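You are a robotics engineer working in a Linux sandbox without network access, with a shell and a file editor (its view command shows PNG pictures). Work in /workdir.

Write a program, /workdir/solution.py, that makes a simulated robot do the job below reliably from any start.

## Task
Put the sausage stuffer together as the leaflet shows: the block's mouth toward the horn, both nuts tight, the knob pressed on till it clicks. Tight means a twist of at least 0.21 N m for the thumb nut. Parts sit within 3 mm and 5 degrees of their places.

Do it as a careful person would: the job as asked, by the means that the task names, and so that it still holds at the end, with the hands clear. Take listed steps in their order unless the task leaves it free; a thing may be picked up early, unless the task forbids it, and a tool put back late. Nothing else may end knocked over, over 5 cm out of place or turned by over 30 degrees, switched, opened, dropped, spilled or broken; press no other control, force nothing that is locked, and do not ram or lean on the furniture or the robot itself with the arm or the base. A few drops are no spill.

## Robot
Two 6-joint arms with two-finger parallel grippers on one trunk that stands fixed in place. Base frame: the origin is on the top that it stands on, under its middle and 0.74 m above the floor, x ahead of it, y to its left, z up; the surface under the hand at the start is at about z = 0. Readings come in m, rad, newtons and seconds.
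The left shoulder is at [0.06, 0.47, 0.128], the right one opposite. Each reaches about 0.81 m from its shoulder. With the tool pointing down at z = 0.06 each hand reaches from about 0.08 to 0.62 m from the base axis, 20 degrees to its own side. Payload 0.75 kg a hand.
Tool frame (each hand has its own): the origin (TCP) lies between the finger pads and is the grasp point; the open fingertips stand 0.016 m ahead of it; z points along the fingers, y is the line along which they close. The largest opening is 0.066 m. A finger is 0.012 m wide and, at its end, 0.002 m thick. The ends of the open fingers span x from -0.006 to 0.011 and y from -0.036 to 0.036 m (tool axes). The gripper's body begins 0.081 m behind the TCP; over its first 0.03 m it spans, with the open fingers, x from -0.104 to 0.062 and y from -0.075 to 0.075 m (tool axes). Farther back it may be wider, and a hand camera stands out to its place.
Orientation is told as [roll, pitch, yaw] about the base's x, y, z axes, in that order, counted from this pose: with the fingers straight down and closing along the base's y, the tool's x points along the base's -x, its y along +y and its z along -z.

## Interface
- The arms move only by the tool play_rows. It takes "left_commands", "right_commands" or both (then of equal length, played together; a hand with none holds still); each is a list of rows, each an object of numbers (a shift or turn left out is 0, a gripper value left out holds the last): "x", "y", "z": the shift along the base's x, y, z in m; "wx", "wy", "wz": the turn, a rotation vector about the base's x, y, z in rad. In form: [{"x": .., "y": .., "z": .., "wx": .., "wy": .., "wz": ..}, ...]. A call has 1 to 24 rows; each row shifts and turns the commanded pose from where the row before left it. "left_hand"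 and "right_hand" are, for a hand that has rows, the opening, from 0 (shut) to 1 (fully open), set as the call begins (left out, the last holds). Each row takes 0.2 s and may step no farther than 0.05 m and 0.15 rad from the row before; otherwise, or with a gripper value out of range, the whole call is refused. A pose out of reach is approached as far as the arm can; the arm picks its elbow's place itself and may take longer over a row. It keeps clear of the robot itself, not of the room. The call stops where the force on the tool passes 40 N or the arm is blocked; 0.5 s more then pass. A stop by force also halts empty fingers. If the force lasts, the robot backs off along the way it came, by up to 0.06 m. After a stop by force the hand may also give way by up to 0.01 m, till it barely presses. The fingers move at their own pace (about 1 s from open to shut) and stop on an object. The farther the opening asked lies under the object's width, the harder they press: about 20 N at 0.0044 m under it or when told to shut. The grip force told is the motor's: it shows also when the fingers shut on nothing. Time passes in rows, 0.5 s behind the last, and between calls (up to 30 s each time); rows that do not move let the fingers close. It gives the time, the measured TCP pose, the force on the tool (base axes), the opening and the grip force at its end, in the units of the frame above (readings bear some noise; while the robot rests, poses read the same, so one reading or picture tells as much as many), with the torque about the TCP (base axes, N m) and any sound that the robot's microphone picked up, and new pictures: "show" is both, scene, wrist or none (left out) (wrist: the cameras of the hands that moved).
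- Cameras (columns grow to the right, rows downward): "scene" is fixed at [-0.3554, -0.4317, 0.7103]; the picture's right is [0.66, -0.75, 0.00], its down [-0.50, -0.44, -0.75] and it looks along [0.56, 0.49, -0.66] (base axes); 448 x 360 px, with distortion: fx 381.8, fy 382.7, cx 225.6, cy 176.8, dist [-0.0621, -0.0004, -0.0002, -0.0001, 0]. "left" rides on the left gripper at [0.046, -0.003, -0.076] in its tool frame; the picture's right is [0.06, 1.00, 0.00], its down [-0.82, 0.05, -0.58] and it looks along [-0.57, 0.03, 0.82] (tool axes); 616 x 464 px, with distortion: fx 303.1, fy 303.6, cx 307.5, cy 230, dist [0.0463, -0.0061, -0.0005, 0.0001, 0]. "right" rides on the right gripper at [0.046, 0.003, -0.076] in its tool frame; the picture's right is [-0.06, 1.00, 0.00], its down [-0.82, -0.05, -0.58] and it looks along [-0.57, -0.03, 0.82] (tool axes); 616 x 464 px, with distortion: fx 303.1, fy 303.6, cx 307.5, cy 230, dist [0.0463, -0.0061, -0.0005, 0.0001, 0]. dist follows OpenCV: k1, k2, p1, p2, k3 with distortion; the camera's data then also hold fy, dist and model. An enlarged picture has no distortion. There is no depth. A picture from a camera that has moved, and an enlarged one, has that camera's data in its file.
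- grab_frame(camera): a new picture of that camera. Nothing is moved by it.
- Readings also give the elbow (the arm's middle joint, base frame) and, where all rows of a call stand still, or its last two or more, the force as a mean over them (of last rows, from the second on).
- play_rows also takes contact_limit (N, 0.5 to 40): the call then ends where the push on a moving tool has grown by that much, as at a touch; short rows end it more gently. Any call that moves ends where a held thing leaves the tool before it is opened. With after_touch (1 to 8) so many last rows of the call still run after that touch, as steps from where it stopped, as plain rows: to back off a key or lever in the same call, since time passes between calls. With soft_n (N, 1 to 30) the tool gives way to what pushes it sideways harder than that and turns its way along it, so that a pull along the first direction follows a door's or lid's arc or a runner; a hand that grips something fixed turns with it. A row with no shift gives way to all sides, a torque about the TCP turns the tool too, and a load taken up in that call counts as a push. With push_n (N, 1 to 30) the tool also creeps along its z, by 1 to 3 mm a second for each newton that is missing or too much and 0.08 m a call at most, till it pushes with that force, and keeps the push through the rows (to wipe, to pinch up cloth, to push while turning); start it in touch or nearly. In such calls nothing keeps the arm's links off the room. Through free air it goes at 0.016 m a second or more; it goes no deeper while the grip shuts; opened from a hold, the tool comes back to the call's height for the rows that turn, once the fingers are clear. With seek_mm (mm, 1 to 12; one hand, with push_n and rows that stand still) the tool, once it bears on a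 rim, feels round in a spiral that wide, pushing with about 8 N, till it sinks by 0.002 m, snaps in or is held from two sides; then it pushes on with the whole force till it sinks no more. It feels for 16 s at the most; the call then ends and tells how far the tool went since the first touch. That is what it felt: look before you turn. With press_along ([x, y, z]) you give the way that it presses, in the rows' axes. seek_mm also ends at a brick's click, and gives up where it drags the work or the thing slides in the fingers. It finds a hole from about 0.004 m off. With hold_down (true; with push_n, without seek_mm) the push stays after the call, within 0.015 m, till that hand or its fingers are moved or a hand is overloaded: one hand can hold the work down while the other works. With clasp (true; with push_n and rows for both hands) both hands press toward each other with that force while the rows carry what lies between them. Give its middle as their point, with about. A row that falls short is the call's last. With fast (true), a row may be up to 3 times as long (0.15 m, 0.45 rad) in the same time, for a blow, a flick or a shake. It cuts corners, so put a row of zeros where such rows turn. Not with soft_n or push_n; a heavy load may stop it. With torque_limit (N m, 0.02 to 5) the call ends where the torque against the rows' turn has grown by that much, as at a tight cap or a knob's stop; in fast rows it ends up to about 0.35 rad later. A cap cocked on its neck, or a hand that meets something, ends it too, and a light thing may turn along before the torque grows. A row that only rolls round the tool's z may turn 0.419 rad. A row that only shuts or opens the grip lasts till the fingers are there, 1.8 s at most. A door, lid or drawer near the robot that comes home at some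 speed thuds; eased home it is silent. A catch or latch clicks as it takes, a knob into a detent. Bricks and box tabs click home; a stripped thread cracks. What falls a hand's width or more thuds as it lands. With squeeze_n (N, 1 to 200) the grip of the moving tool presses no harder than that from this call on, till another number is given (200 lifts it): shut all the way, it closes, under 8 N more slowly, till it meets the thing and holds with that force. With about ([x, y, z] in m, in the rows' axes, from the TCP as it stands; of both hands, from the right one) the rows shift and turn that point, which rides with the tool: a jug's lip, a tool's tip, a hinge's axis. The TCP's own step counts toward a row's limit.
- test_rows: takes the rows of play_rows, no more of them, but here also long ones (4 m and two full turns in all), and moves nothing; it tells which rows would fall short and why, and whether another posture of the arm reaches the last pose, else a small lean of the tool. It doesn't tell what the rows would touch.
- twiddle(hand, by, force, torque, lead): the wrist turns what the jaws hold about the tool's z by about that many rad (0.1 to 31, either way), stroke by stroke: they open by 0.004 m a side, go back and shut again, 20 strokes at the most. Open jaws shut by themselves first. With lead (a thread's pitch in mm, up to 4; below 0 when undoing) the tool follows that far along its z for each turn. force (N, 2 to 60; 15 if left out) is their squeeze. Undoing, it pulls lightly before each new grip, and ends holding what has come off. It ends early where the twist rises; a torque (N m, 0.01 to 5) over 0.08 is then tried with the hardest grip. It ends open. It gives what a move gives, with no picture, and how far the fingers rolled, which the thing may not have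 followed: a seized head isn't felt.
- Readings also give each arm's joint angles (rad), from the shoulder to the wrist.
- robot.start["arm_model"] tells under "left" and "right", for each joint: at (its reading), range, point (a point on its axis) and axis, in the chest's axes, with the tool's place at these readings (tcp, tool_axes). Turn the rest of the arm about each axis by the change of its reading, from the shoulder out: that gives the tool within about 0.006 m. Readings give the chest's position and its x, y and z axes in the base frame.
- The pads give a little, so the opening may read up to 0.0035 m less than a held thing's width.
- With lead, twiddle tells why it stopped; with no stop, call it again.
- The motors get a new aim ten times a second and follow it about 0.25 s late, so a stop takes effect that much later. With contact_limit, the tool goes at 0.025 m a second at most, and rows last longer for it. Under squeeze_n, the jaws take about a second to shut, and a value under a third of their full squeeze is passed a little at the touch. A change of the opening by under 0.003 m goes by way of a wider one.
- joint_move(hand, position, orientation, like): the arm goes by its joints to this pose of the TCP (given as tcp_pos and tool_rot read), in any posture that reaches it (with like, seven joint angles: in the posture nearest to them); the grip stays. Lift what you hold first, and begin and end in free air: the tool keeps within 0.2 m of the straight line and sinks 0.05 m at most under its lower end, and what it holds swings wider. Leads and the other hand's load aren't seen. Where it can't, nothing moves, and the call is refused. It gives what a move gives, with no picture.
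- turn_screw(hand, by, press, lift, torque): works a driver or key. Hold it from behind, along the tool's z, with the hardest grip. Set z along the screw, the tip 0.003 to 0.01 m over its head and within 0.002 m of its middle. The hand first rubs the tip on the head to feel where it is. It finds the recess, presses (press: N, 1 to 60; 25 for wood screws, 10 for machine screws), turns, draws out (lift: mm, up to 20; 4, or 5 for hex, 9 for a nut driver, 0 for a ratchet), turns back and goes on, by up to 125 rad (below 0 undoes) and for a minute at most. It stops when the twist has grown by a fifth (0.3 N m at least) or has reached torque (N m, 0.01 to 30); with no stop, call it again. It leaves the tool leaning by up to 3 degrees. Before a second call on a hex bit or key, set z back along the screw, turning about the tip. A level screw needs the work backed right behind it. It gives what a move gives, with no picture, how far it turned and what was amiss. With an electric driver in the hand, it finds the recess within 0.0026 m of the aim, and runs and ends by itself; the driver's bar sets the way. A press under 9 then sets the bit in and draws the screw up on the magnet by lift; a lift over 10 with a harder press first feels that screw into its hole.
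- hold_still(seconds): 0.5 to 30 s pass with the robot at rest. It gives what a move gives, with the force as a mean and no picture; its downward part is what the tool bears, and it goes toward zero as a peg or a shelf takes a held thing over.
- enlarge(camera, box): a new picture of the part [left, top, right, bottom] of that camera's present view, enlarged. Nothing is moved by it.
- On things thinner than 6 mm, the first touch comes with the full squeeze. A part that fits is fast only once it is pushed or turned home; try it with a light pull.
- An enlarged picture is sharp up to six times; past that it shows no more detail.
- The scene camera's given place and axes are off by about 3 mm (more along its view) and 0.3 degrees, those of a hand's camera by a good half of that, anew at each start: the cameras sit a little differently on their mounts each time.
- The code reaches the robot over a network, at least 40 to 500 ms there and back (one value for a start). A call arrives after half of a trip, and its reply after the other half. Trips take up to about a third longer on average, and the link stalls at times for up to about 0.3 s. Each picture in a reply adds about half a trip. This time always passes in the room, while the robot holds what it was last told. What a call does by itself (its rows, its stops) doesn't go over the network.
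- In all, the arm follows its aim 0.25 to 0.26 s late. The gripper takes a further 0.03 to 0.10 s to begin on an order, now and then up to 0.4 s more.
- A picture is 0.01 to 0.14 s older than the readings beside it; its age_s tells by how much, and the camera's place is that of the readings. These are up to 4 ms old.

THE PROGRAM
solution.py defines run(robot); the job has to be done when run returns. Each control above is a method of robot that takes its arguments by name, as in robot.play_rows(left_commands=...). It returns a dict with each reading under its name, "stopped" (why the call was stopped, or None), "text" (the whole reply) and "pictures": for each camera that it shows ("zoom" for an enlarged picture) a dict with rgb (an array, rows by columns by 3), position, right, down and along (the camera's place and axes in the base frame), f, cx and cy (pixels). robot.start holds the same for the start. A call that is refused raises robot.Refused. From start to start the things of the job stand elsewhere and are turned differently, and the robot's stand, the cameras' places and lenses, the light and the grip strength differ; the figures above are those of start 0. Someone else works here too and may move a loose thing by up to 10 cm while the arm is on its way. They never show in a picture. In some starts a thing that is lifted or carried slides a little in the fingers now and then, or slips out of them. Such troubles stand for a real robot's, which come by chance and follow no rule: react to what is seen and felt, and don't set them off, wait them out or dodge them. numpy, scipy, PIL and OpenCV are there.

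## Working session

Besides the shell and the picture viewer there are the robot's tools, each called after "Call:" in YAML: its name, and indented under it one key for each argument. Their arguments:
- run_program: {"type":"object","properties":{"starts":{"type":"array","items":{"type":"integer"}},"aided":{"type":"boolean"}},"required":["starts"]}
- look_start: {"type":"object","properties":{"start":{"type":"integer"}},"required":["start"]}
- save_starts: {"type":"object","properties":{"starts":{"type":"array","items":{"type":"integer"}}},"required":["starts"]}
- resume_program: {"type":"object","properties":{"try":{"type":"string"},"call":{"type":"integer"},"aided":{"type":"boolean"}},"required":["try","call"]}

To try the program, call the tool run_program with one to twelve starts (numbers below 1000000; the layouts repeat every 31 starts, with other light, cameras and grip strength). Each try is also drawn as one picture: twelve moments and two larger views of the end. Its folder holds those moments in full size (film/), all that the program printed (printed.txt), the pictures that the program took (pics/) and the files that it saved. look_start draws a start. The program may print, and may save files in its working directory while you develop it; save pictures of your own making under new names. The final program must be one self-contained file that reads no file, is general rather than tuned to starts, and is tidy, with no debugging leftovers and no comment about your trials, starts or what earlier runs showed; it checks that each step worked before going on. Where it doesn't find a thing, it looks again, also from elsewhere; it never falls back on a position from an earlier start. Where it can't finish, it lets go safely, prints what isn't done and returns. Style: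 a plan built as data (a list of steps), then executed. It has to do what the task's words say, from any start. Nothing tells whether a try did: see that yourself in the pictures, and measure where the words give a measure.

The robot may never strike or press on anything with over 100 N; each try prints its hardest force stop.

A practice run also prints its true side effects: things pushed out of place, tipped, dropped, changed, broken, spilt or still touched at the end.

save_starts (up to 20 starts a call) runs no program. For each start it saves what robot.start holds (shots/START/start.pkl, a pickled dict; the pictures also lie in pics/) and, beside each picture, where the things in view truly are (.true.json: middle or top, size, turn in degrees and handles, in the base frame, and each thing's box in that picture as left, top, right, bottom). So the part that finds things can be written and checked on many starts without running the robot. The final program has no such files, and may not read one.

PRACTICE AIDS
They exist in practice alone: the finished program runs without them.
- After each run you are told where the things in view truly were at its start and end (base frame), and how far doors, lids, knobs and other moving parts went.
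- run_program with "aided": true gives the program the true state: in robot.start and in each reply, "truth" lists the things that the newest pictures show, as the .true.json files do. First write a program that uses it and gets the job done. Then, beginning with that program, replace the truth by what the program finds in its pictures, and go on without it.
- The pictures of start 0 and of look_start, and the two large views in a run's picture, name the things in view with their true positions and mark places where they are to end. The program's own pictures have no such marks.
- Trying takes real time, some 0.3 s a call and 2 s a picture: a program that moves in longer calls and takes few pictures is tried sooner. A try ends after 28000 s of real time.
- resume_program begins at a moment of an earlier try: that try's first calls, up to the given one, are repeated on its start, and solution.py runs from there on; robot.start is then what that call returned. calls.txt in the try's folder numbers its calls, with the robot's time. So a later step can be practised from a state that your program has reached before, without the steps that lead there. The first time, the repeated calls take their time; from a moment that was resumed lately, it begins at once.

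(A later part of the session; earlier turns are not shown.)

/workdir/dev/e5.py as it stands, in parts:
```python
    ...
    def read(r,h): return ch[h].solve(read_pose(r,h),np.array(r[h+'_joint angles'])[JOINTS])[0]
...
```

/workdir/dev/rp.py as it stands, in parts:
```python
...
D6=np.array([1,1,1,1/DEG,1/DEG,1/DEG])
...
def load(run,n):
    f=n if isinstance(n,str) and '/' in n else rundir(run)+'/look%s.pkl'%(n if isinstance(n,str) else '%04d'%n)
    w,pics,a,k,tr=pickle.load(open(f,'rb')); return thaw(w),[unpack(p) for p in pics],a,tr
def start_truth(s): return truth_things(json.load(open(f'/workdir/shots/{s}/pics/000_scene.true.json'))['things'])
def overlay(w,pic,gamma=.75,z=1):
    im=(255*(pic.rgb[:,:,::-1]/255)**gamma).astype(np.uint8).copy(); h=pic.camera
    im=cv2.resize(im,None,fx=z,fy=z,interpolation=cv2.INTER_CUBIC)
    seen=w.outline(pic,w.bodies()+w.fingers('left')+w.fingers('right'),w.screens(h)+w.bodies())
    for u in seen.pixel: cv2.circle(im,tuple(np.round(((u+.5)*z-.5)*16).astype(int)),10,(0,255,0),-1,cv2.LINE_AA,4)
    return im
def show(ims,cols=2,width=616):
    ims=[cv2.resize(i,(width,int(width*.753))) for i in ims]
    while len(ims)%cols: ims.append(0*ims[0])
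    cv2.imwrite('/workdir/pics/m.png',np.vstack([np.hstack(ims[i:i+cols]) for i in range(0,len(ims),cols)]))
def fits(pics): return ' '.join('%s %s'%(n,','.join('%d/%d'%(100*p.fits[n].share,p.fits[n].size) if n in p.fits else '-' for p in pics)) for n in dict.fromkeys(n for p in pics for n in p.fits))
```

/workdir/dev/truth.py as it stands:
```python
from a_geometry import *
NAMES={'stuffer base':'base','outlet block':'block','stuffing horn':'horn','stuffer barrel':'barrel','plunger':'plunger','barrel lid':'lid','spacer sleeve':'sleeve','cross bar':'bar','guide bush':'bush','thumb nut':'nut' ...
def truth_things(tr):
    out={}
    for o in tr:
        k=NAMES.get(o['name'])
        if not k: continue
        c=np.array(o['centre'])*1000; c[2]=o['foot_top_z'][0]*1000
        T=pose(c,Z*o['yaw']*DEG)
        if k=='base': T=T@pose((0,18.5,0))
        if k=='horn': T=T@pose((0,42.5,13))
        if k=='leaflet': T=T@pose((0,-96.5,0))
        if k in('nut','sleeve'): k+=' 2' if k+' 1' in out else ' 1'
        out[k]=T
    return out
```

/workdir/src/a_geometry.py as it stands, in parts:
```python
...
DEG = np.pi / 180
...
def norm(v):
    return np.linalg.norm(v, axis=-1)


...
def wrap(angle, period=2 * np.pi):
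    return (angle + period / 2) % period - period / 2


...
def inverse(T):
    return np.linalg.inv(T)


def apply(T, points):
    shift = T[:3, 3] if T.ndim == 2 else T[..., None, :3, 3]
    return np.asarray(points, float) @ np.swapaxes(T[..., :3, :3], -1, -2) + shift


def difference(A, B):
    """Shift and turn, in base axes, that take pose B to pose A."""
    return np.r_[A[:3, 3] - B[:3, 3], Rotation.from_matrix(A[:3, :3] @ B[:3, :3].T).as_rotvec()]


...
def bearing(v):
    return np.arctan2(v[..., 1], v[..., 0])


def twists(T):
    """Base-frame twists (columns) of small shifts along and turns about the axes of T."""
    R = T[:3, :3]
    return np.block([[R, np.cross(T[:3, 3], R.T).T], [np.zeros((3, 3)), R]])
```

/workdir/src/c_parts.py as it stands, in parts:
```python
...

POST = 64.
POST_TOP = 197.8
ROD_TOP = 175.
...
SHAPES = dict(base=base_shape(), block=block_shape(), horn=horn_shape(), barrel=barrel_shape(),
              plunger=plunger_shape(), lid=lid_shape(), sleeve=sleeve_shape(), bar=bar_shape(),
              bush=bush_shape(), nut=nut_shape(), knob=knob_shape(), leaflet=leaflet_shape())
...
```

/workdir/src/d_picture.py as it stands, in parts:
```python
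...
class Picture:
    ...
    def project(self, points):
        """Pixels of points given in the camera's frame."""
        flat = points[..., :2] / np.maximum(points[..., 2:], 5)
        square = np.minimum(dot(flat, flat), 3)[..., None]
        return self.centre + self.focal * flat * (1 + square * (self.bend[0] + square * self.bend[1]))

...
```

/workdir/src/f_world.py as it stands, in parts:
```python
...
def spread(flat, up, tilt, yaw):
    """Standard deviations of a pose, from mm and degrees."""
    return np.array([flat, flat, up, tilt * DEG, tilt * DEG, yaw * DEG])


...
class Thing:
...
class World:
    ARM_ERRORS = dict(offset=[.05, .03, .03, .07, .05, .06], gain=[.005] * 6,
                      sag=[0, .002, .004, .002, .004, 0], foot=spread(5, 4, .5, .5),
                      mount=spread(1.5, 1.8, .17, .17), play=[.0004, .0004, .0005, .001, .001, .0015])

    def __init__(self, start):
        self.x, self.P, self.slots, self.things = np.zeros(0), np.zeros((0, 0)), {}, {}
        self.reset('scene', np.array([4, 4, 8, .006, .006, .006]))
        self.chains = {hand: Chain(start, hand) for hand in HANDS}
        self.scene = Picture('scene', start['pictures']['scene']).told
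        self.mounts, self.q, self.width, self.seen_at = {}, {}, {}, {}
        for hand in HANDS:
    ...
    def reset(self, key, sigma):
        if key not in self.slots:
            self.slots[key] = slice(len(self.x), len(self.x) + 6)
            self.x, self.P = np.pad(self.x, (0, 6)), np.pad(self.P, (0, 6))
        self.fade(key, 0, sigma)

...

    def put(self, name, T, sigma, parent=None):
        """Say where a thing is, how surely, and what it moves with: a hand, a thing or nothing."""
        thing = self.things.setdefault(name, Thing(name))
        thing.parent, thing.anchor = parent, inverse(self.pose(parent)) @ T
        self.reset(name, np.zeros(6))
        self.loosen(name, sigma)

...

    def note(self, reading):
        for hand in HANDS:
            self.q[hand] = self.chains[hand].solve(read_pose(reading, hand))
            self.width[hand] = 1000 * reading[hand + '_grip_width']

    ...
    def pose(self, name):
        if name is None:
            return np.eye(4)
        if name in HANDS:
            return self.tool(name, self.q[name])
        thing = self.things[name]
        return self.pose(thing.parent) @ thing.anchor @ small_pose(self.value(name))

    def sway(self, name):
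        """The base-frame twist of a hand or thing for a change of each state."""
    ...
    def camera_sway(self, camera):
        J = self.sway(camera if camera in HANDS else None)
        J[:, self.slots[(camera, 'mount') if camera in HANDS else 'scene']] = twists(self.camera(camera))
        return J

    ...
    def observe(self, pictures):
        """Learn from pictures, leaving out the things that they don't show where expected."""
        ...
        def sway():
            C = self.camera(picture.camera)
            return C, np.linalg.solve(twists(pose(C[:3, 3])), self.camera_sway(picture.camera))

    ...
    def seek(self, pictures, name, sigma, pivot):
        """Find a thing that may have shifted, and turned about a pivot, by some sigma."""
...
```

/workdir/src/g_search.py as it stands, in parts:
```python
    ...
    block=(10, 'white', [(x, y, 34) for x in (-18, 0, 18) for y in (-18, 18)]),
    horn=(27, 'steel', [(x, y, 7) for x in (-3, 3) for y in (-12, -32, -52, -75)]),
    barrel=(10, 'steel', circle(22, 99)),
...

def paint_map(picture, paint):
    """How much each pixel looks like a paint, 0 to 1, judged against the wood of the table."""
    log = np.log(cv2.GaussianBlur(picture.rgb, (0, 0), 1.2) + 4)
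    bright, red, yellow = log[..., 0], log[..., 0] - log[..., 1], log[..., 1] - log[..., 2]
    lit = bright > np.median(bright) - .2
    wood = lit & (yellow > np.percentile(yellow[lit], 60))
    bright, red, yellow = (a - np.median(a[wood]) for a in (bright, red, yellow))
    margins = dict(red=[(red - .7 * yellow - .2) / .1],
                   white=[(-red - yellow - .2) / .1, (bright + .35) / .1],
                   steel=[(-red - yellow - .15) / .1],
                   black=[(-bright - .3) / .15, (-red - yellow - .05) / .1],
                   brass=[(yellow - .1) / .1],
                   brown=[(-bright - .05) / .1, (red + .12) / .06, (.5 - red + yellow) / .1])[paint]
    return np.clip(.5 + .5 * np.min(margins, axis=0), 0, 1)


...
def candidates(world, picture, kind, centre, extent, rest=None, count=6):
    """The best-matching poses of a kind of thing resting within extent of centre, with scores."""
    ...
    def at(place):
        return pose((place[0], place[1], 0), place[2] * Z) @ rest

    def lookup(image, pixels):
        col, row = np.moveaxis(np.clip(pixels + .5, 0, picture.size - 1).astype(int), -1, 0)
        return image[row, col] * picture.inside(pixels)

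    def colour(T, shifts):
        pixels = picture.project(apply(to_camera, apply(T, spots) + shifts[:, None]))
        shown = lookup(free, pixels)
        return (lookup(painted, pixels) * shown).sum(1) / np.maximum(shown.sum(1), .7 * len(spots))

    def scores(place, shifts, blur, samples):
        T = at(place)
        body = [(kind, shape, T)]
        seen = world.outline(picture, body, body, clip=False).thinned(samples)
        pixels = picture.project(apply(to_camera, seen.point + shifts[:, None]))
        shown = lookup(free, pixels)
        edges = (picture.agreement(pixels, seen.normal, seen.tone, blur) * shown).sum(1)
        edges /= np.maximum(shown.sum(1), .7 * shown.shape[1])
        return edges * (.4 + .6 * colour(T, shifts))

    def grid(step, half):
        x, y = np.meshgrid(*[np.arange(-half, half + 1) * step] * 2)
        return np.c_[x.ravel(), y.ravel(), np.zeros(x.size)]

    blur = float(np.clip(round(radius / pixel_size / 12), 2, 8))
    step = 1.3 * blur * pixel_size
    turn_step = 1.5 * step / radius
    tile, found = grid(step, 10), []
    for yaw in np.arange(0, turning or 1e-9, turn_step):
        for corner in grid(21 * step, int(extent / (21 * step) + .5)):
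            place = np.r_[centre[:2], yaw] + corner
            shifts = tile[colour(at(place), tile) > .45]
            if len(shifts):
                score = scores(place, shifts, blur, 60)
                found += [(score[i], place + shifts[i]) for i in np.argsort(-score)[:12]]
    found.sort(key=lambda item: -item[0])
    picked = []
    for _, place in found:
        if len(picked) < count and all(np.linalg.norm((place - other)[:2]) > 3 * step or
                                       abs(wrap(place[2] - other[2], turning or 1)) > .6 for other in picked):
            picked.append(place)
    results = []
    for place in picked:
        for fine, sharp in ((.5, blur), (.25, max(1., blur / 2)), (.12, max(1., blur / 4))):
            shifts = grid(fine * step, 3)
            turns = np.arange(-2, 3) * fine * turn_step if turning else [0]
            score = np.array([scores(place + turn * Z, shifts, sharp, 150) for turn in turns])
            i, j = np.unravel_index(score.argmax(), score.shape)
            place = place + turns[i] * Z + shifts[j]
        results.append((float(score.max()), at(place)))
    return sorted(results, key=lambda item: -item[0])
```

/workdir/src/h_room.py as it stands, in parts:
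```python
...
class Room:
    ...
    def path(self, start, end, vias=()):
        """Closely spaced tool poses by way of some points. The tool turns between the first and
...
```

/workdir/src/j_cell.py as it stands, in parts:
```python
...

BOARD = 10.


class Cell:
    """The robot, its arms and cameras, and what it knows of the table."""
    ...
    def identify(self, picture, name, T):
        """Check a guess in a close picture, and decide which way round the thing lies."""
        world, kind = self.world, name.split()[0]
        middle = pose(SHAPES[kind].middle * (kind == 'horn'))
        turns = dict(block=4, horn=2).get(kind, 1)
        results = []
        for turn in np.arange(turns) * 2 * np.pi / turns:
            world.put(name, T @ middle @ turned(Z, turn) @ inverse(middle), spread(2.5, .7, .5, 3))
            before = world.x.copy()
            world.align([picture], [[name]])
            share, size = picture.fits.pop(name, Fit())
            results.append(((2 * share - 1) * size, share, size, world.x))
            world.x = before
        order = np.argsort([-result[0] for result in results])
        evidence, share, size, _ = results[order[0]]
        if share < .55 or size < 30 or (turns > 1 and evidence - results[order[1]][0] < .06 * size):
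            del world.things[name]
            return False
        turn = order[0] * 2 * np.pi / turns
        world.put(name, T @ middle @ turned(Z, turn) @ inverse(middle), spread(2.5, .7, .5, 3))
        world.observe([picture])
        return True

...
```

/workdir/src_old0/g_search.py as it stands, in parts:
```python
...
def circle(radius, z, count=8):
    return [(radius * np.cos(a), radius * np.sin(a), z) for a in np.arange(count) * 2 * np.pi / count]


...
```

View /workdir/pics/m.png

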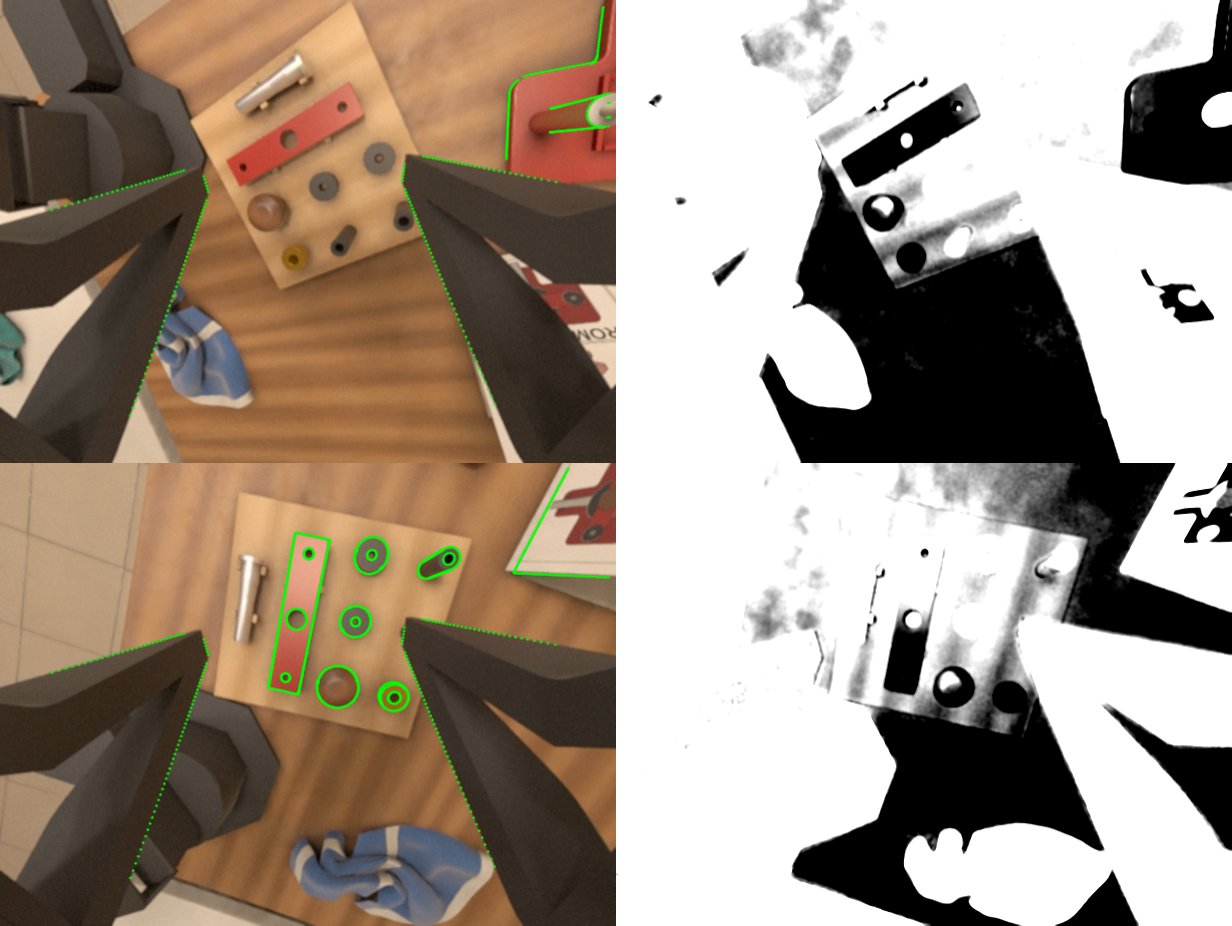

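```bash
cd /workdir; python3 - <<'EOF'
import re
def sub(f,a,b,cnt=1):
    s=open(f).read(); assert a in s,(f,a); open(f,'w').write(s.replace(a,b,cnt))
f='src/f_world.py'
s=open(f).read()
a=s.index('    def put(self'); b=s.index('    def note(self')
s=s[:a]+'''    def put(self, name, T, sigma, parent=None, camera=None):
        """Say where a thing is and what it moves with: a hand, a thing or nothing. It stays as
        doubtful as it was, or as the camera that newly saw it on the table, and by sigma more."""
        if name not in self.slots:
            self.reset(name, np.zeros(6))
        thing, slot = self.things.setdefault(name, Thing(name)), self.slots[name]
        here = inverse(twists(pose(T[:3, 3])))
        doubt = np.diag([1, 1, 0, 0, 0, 1]) @ here @ self.camera_sway(camera) if camera else here @ self.sway(name)
        thing.parent, thing.anchor, self.x[slot] = parent, inverse(self.pose(parent)) @ T, 0
        A = self.freedom(name) @ (doubt - here @ self.sway(parent))
        self.P[slot] = A @ self.P
        self.P[:, slot] = self.P @ A.T
        self.loosen(name, sigma)

    def freedom(self, name):
        """Takes a shift and a turn from base axes to a thing's own, less the turn that doesn't show."""
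        own, spindle = np.kron(np.eye(2), self.pose(name)[:3, :3].T), self.things[name].shape.spindle
        return own if spindle is None else np.diag(np.r_[1, 1, 1, 1 - spindle]) @ own

    def loosen(self, name, sigma):
        """Allow that a thing has moved by about sigma, which is given in base axes."""
        root = self.freedom(name) * sigma
        self.P[self.slots[name], self.slots[name]] += root @ root.T

'''+s[b:]
s=s.replace("play=[.0004, .0004, .0005, .001, .001, .0015]","play=[.0008, .0007, .0008, .0015, .0015, .002]")
open(f,'w').write(s)
f='src/g_search.py'
s=open(f).read()
a=s.index('def paint_map'); b=s.index('    margins = dict')
s=s[:a]+'''def paint_map(picture, paint):
    """How much each pixel looks like a paint, 0 to 1, judged against the wood around it."""
    log = np.log(cv2.GaussianBlur(picture.rgb, (0, 0), 1.2) + 4)
    bright, red, yellow = log[..., 0], log[..., 0] - log[..., 1], log[..., 1] - log[..., 2]
    lit = bright > np.median(bright) - .2
    sure = lit & (yellow > np.percentile(yellow[lit], 60))
    bright, red, yellow = (a - np.median(a[sure]) for a in (bright, red, yellow))
    wood = np.float32((bright > -.5) & (np.abs(red - .7 * yellow) < .17) & (np.abs(red + yellow) < .45))
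    around = functools.partial(cv2.blur, ksize=(91, 91))
    bright, red, yellow = (a - around(a * wood) / (around(wood) + .02) for a in (bright, red, yellow))
'''+s[b:]
open(f,'w').write(s)
EOF
cat > /tmp/a.py <<'EOF'
import sys; sys.path.insert(0,'/workdir/dev')
from rp import *
T=start_truth(0); ims=[]
for n in (21,36,9):
    w,pics,a,tr=load('009',n); w.observe(pics); p=pics[0]
    if n>9:
      t=time.time(); c=candidates(w,p,'horn',np.array([135,-220,0]),200); print(time.time()-t)
      for s,U in c: print(round(s,2),U[:3,3],bearing(U[:3,0])/DEG)
    ims+=[overlay(w,p)]+[cv2.cvtColor((255*paint_map(p,k)).astype(np.uint8),cv2.COLOR_GRAY2BGR) for k in ('steel','black','brown' if n>9 else 'white')]
show(ims,4,360)
EOF
python3 /tmp/a.py
```

```text
1.8662333488464355
0.7 [2.5 -400.0 27.0] -87.99740602054278
0.67 [-5.8 -399.3 27.0] -86.79309346022892
0.67 [-5.9 -399.3 27.0] -86.79309346022887
0.55 [85.3 -286.5 27.0] -168.60032523583416
0.51 [-85.9 -407.4 27.0] 96.8611387795284
0.43 [292.2 -505.7 27.0] 113.89355927539575
2.1831986904144287
0.55 [74.5 -202.4 27.0] 3.2417473363740985
0.5 [85.5 -291.6 27.0] -169.07814371565175
0.5 [395.6 -128.2 27.0] -88.03446030629934
0.48 [319.0 -131.7 27.0] -175.4763292479691
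0.46 [389.3 -103.4 27.0] -72.08165104572153
0.41 [354.5 -490.3 27.0] -67.73088488374579
```

View /workdir/pics/m.png

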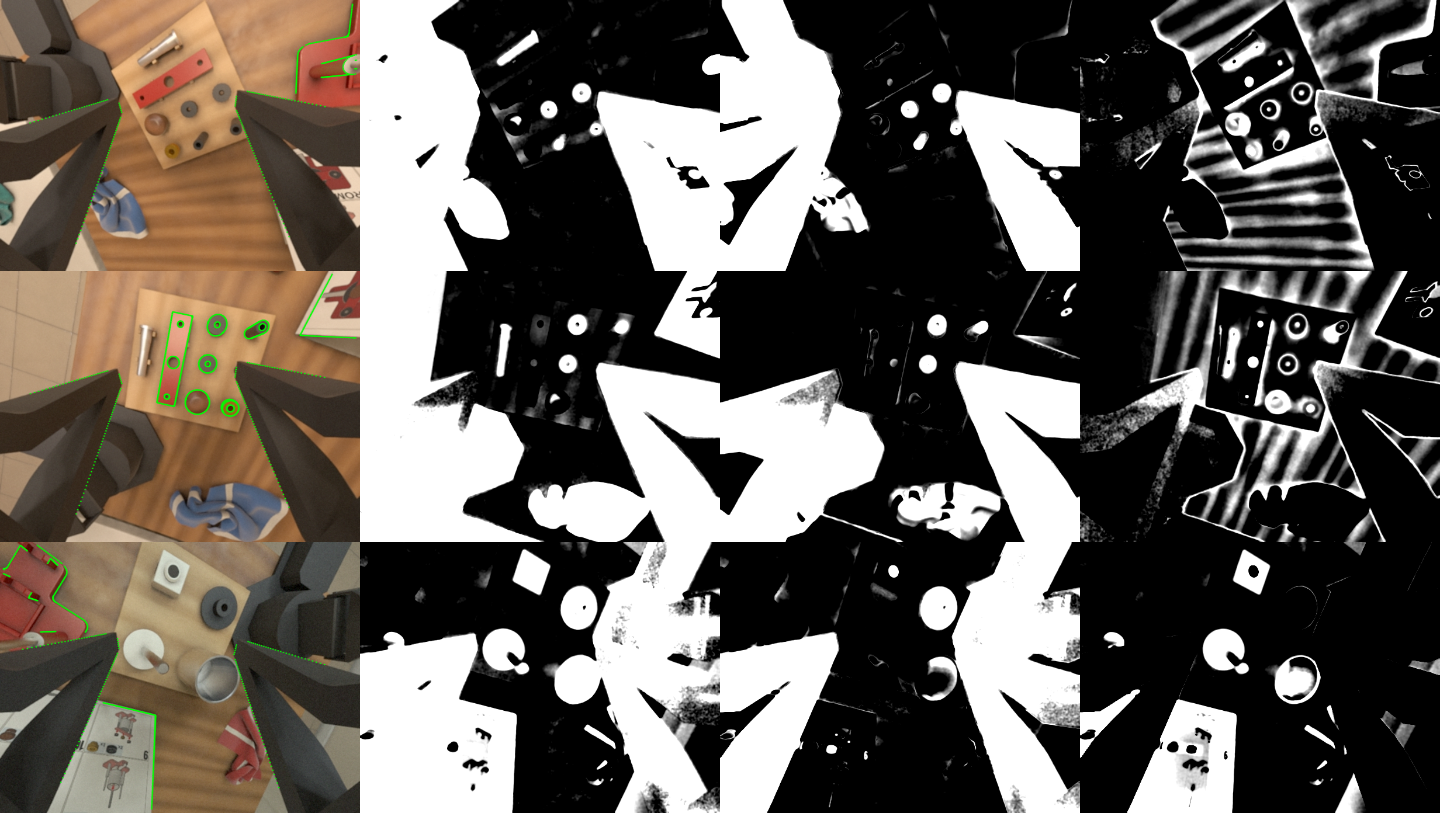

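```bash
cd /workdir; cat > dev/ed.py <<'EOF'
def sub(f,a,b,cnt=1):
    f='/workdir/'+f; s=open(f).read(); assert a in s,(f,a); open(f,'w').write(s.replace(a,b,cnt))
def between(f,a,b,new):
    f='/workdir/'+f; s=open(f).read(); i=s.index(a); j=s.index(b,i+1) if b else len(s); open(f,'w').write(s[:i]+new+s[j:])
EOF
python3 - <<'EOF'
import sys; sys.path.insert(0,'dev')
from ed import *
f='src/g_search.py'
between(f,'    def colour(T, shifts):','    def scores(','''    def share(points, shifts):
        pixels = picture.project(apply(to_camera, points + shifts[:, None]))
        shown = lookup(free, pixels)
        return (lookup(painted, pixels) * shown).sum(1) / np.maximum(shown.sum(1), .7 * len(points))

    def colour(place, shifts):
        around = np.add(circle(radius + 12, BOARD, 12), [*place[:2], 0])
        return share(apply(at(place), spots), shifts) * (1 - .8 * share(around, shifts) ** 2)

''')
sub(f,"return edges * (.4 + .6 * colour(T, shifts))","return (.2 + .8 * edges) * (.2 + .8 * colour(place, shifts))")
sub(f,"colour(at(place), tile) > .45","colour(place, tile) > .45")
sub(f,'''        T = at(place)
        body = [(kind, shape, T)]
''','''        body = [(kind, shape, at(place))]
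''')
sub(f,"[(x, y, 7) for x in (-3, 3) for y in (-12, -32, -52, -75)]","[(x, y, 7) for x in (-4, 4) for y in (-3, -22, -42, -62, -82)]")
sub(f,'''    picked = []
    for _, place in found:
        if len(picked) < count and all(np.linalg.norm((place - other)[:2]) > 3 * step or
                                       abs(wrap(place[2] - other[2], turning or 1)) > .6 for other in picked):
            picked.append(place)
    results = []
    for place in picked:
''','''    results = []
    for _, place in distinct(found):
''')
sub(f,"    found.sort(key=lambda item: -item[0])\n","")
sub(f,'''        results.append((float(score.max()), at(place)))
    return sorted(results, key=lambda item: -item[0])''','''        results.append((float(score.max()), place))
    return [(score, at(place)) for score, place in distinct(results)]''')
sub(f,'''    blur = float(np.clip''','''    def distinct(scored):
        picked = []
        for score, place in sorted(scored, key=lambda item: -item[0]):
            if len(picked) < count and all(norm((place - other)[:2]) > 3 * step
                                           or abs(wrap(place[2] - other[2], turning or 1)) > .6
                                           for _, other in picked):
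                picked.append((score, place))
        return picked

    blur = float(np.clip''')
sub('src/j_cell.py',"BOARD = 10.\n\n\n","\n")
sub('src/c_parts.py',"POST = 64.\n","BOARD = 10.\nPOST = 64.\n")
EOF
cat > /tmp/a.py <<'EOF'
import sys; sys.path.insert(0,'/workdir/dev')
from rp import *
T=start_truth(0); ims=[]
for n in (21,36,45,9):
    w,pics,a,tr=load('009',n); w.observe(pics); p=pics[0]
    for k in (('horn','sleeve','bar','bush','nut','knob') if n>9 else ('block','barrel','plunger','lid')):
      t=time.time(); c=candidates(w,p,k,np.array([135,-220 if n>9 else 250,0]),200)
      print(n,k,'%.1fs'%(time.time()-t),' '.join('%.2f(%.0f)'%(s,min(norm(apply(U,SHAPES[k].middle)-apply(V,SHAPES[k].middle)-[3,3.3,0]) for kk,V in T.items() if kk.startswith(k))) for s,U in c))
for n in (25,37,50):
    w,pics,a,tr=load('009','%04ds'%n); w.put('horn',pose((3,3.3,0))@T['horn'],spread(2.5,.7,.5,3),camera='right'); w.observe(pics); print(fits(pics),difference(w.pose('horn'),T['horn'])*D6); ims.append(overlay(w,pics[0]))
show(ims,3,450)
EOF
python3 /tmp/a.py
```

```text
21 horn 2.9s 0.65(195) 0.60(2) 0.60(3) 0.56(193)
21 sleeve 0.2s 0.98(1) 0.94(1) 0.64(56) 0.53(55) 0.52(65)
21 bar 0.7s 0.95(1) 0.55(59) 0.48(88)
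21 bush 0.1s 0.87(1)
21 nut 0.2s 0.92(2) 0.90(1) 0.61(67) 0.46(67) 0.45(297)
21 knob 0.3s 0.75(2) 0.37(63) 0.36(75) 0.33(137) 0.32(161)
36 horn 3.2s 0.64(3) 0.59(302) 0.55(2) 0.55(287) 0.54(303) 0.51(303)
36 sleeve 0.3s 0.91(2) 0.58(65) 0.55(58) 0.55(61) 0.54(61) 0.53(216)
36 bar 0.9s 0.76(1) 0.45(30) 0.40(59) 0.36(91)
36 bush 0.2s 0.93(1) 0.16(15)
36 nut 0.2s 0.92(1) 0.90(1) 0.43(200) 0.39(69) 0.39(192) 0.35(70)
36 knob 0.3s 0.92(2) 0.47(93) 0.39(131) 0.35(70) 0.34(100) 0.29(146)
45 horn 3.1s 0.62(1) 0.56(20) 0.45(324) 0.44(160)
45 sleeve 0.3s 0.98(1) 0.59(6) 0.54(66) 0.54(203) 0.50(70) 0.46(213)
45 bar 1.0s 0.95(1) 0.64(280) 0.64(275)
45 bush 0.2s 
45 nut 0.2s 0.98(1) 0.95(1) 0.40(68) 0.36(85) 0.34(82)
45 knob 0.3s 0.79(2) 0.36(124) 0.34(65) 0.33(152) 0.31(96)
9 block 2.7s 0.88(2) 0.88(1) 0.80(2) 0.79(1) 0.47(133) 0.46(133)
9 barrel 0.3s 0.72(2) 0.46(105) 0.38(151) 0.38(231) 0.34(110)
9 plunger 0.2s 0.93(1) 0.34(149) 0.33(151) 0.30(149) 0.25(129)
9 lid 0.3s 0.85(4) 0.37(182) 0.35(169) 0.20(124) 0.18(85)
horn 87/191 [3.8 2.9 -0.1 0.1 0.0 0.5]
horn 91/198 bar 91/223 right 98/8 [4.0 3.2 -0.0 -0.0 -0.0 0.5]
horn 87/217 bar 83/177 right 99/14 [3.2 3.1 0.1 0.0 0.0 0.6]
```

View /workdir/pics/m.png

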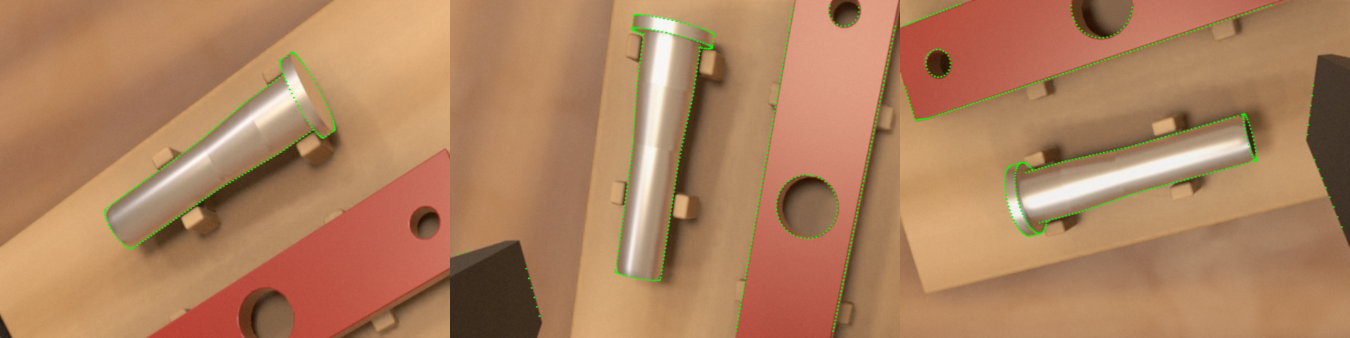

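```bash
cd /workdir; cat > /tmp/a.py <<'EOF'
import sys; sys.path.insert(0,'/workdir/dev')
from rp import *
ims=[]
for n in (11,129):
    w,pics,a,tr=load('009',n); p=pics[0]
    w.loosen('barrel',spread(3,.5,.3,0)); w.loosen('plunger',spread(3,.5,.3,0)); w.seek(pics,'barrel',spread(3,1,.5,1),w.pose('barrel')[:3,3]); w.observe(pics); print(fits(pics),w.pose('barrel')[:3,3])
    im=overlay(w,p,.9,2); ims.append(im if n==11 else im[:500,500:1164])
show(ims,2,700)
EOF
python3 /tmp/a.py
```

```text
Traceback (most recent call last):
  File "/tmp/a.py", line 6, in <module>
    w.loosen('barrel',spread(3,.5,.3,0)); w.loosen('plunger',spread(3,.5,.3,0)); w.seek(pics,'barrel',spread(3,1,.5,1),w.pose('barrel')[:3,3]); w.observe(pics); print(fits(pics),w.pose('barrel')[:3,3])
                                          ~~~~~~~~^^^^^^^^^^^^^^^^^^^^^^^^^^^^^
  File "/workdir/src/f_world.py", line 122, in loosen
    root = self.freedom(name) * sigma
           ~~~~~~~~~~~~^^^^^^
  File "/workdir/src/f_world.py", line 117, in freedom
    own, spindle = np.kron(np.eye(2), self.pose(name)[:3, :3].T), self.things[name].shape.spindle
                                      ~~~~~~~~~^^^^^^
  File "/workdir/src/f_world.py", line 162, in pose
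    thing = self.things[name]
            ~~~~~~~~~~~^^^^^^
KeyError: 'plunger'
```

View /workdir/pics/m.png

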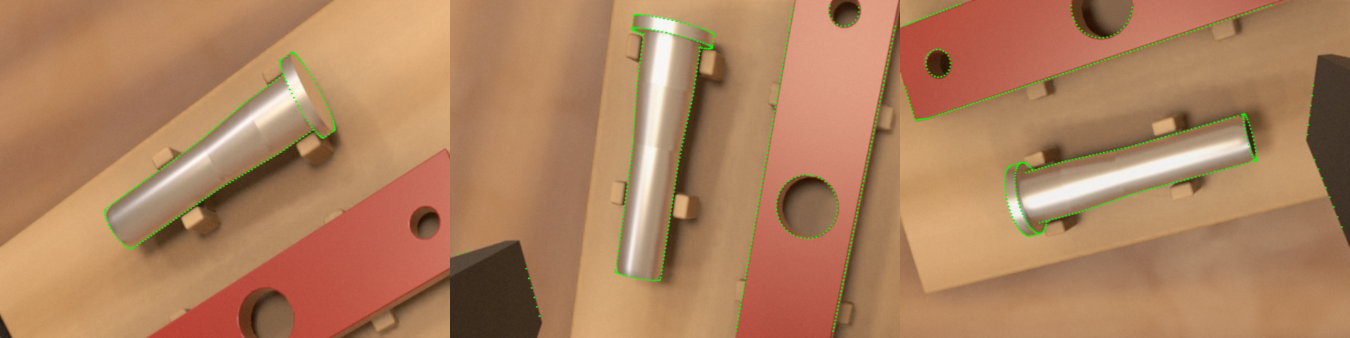

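```bash
cd /workdir; sed -i "s/ w.loosen('plunger',spread(3,.5,.3,0));//" /tmp/a.py; rm pics/m.png; python3 /tmp/a.py
```

```text
barrel 84/412 left 87/38 [202.3 328.2 10.7]
barrel 65/301 lid 44/37 plunger 44/167 base 55/34 [201.6 328.7 10.4]
```

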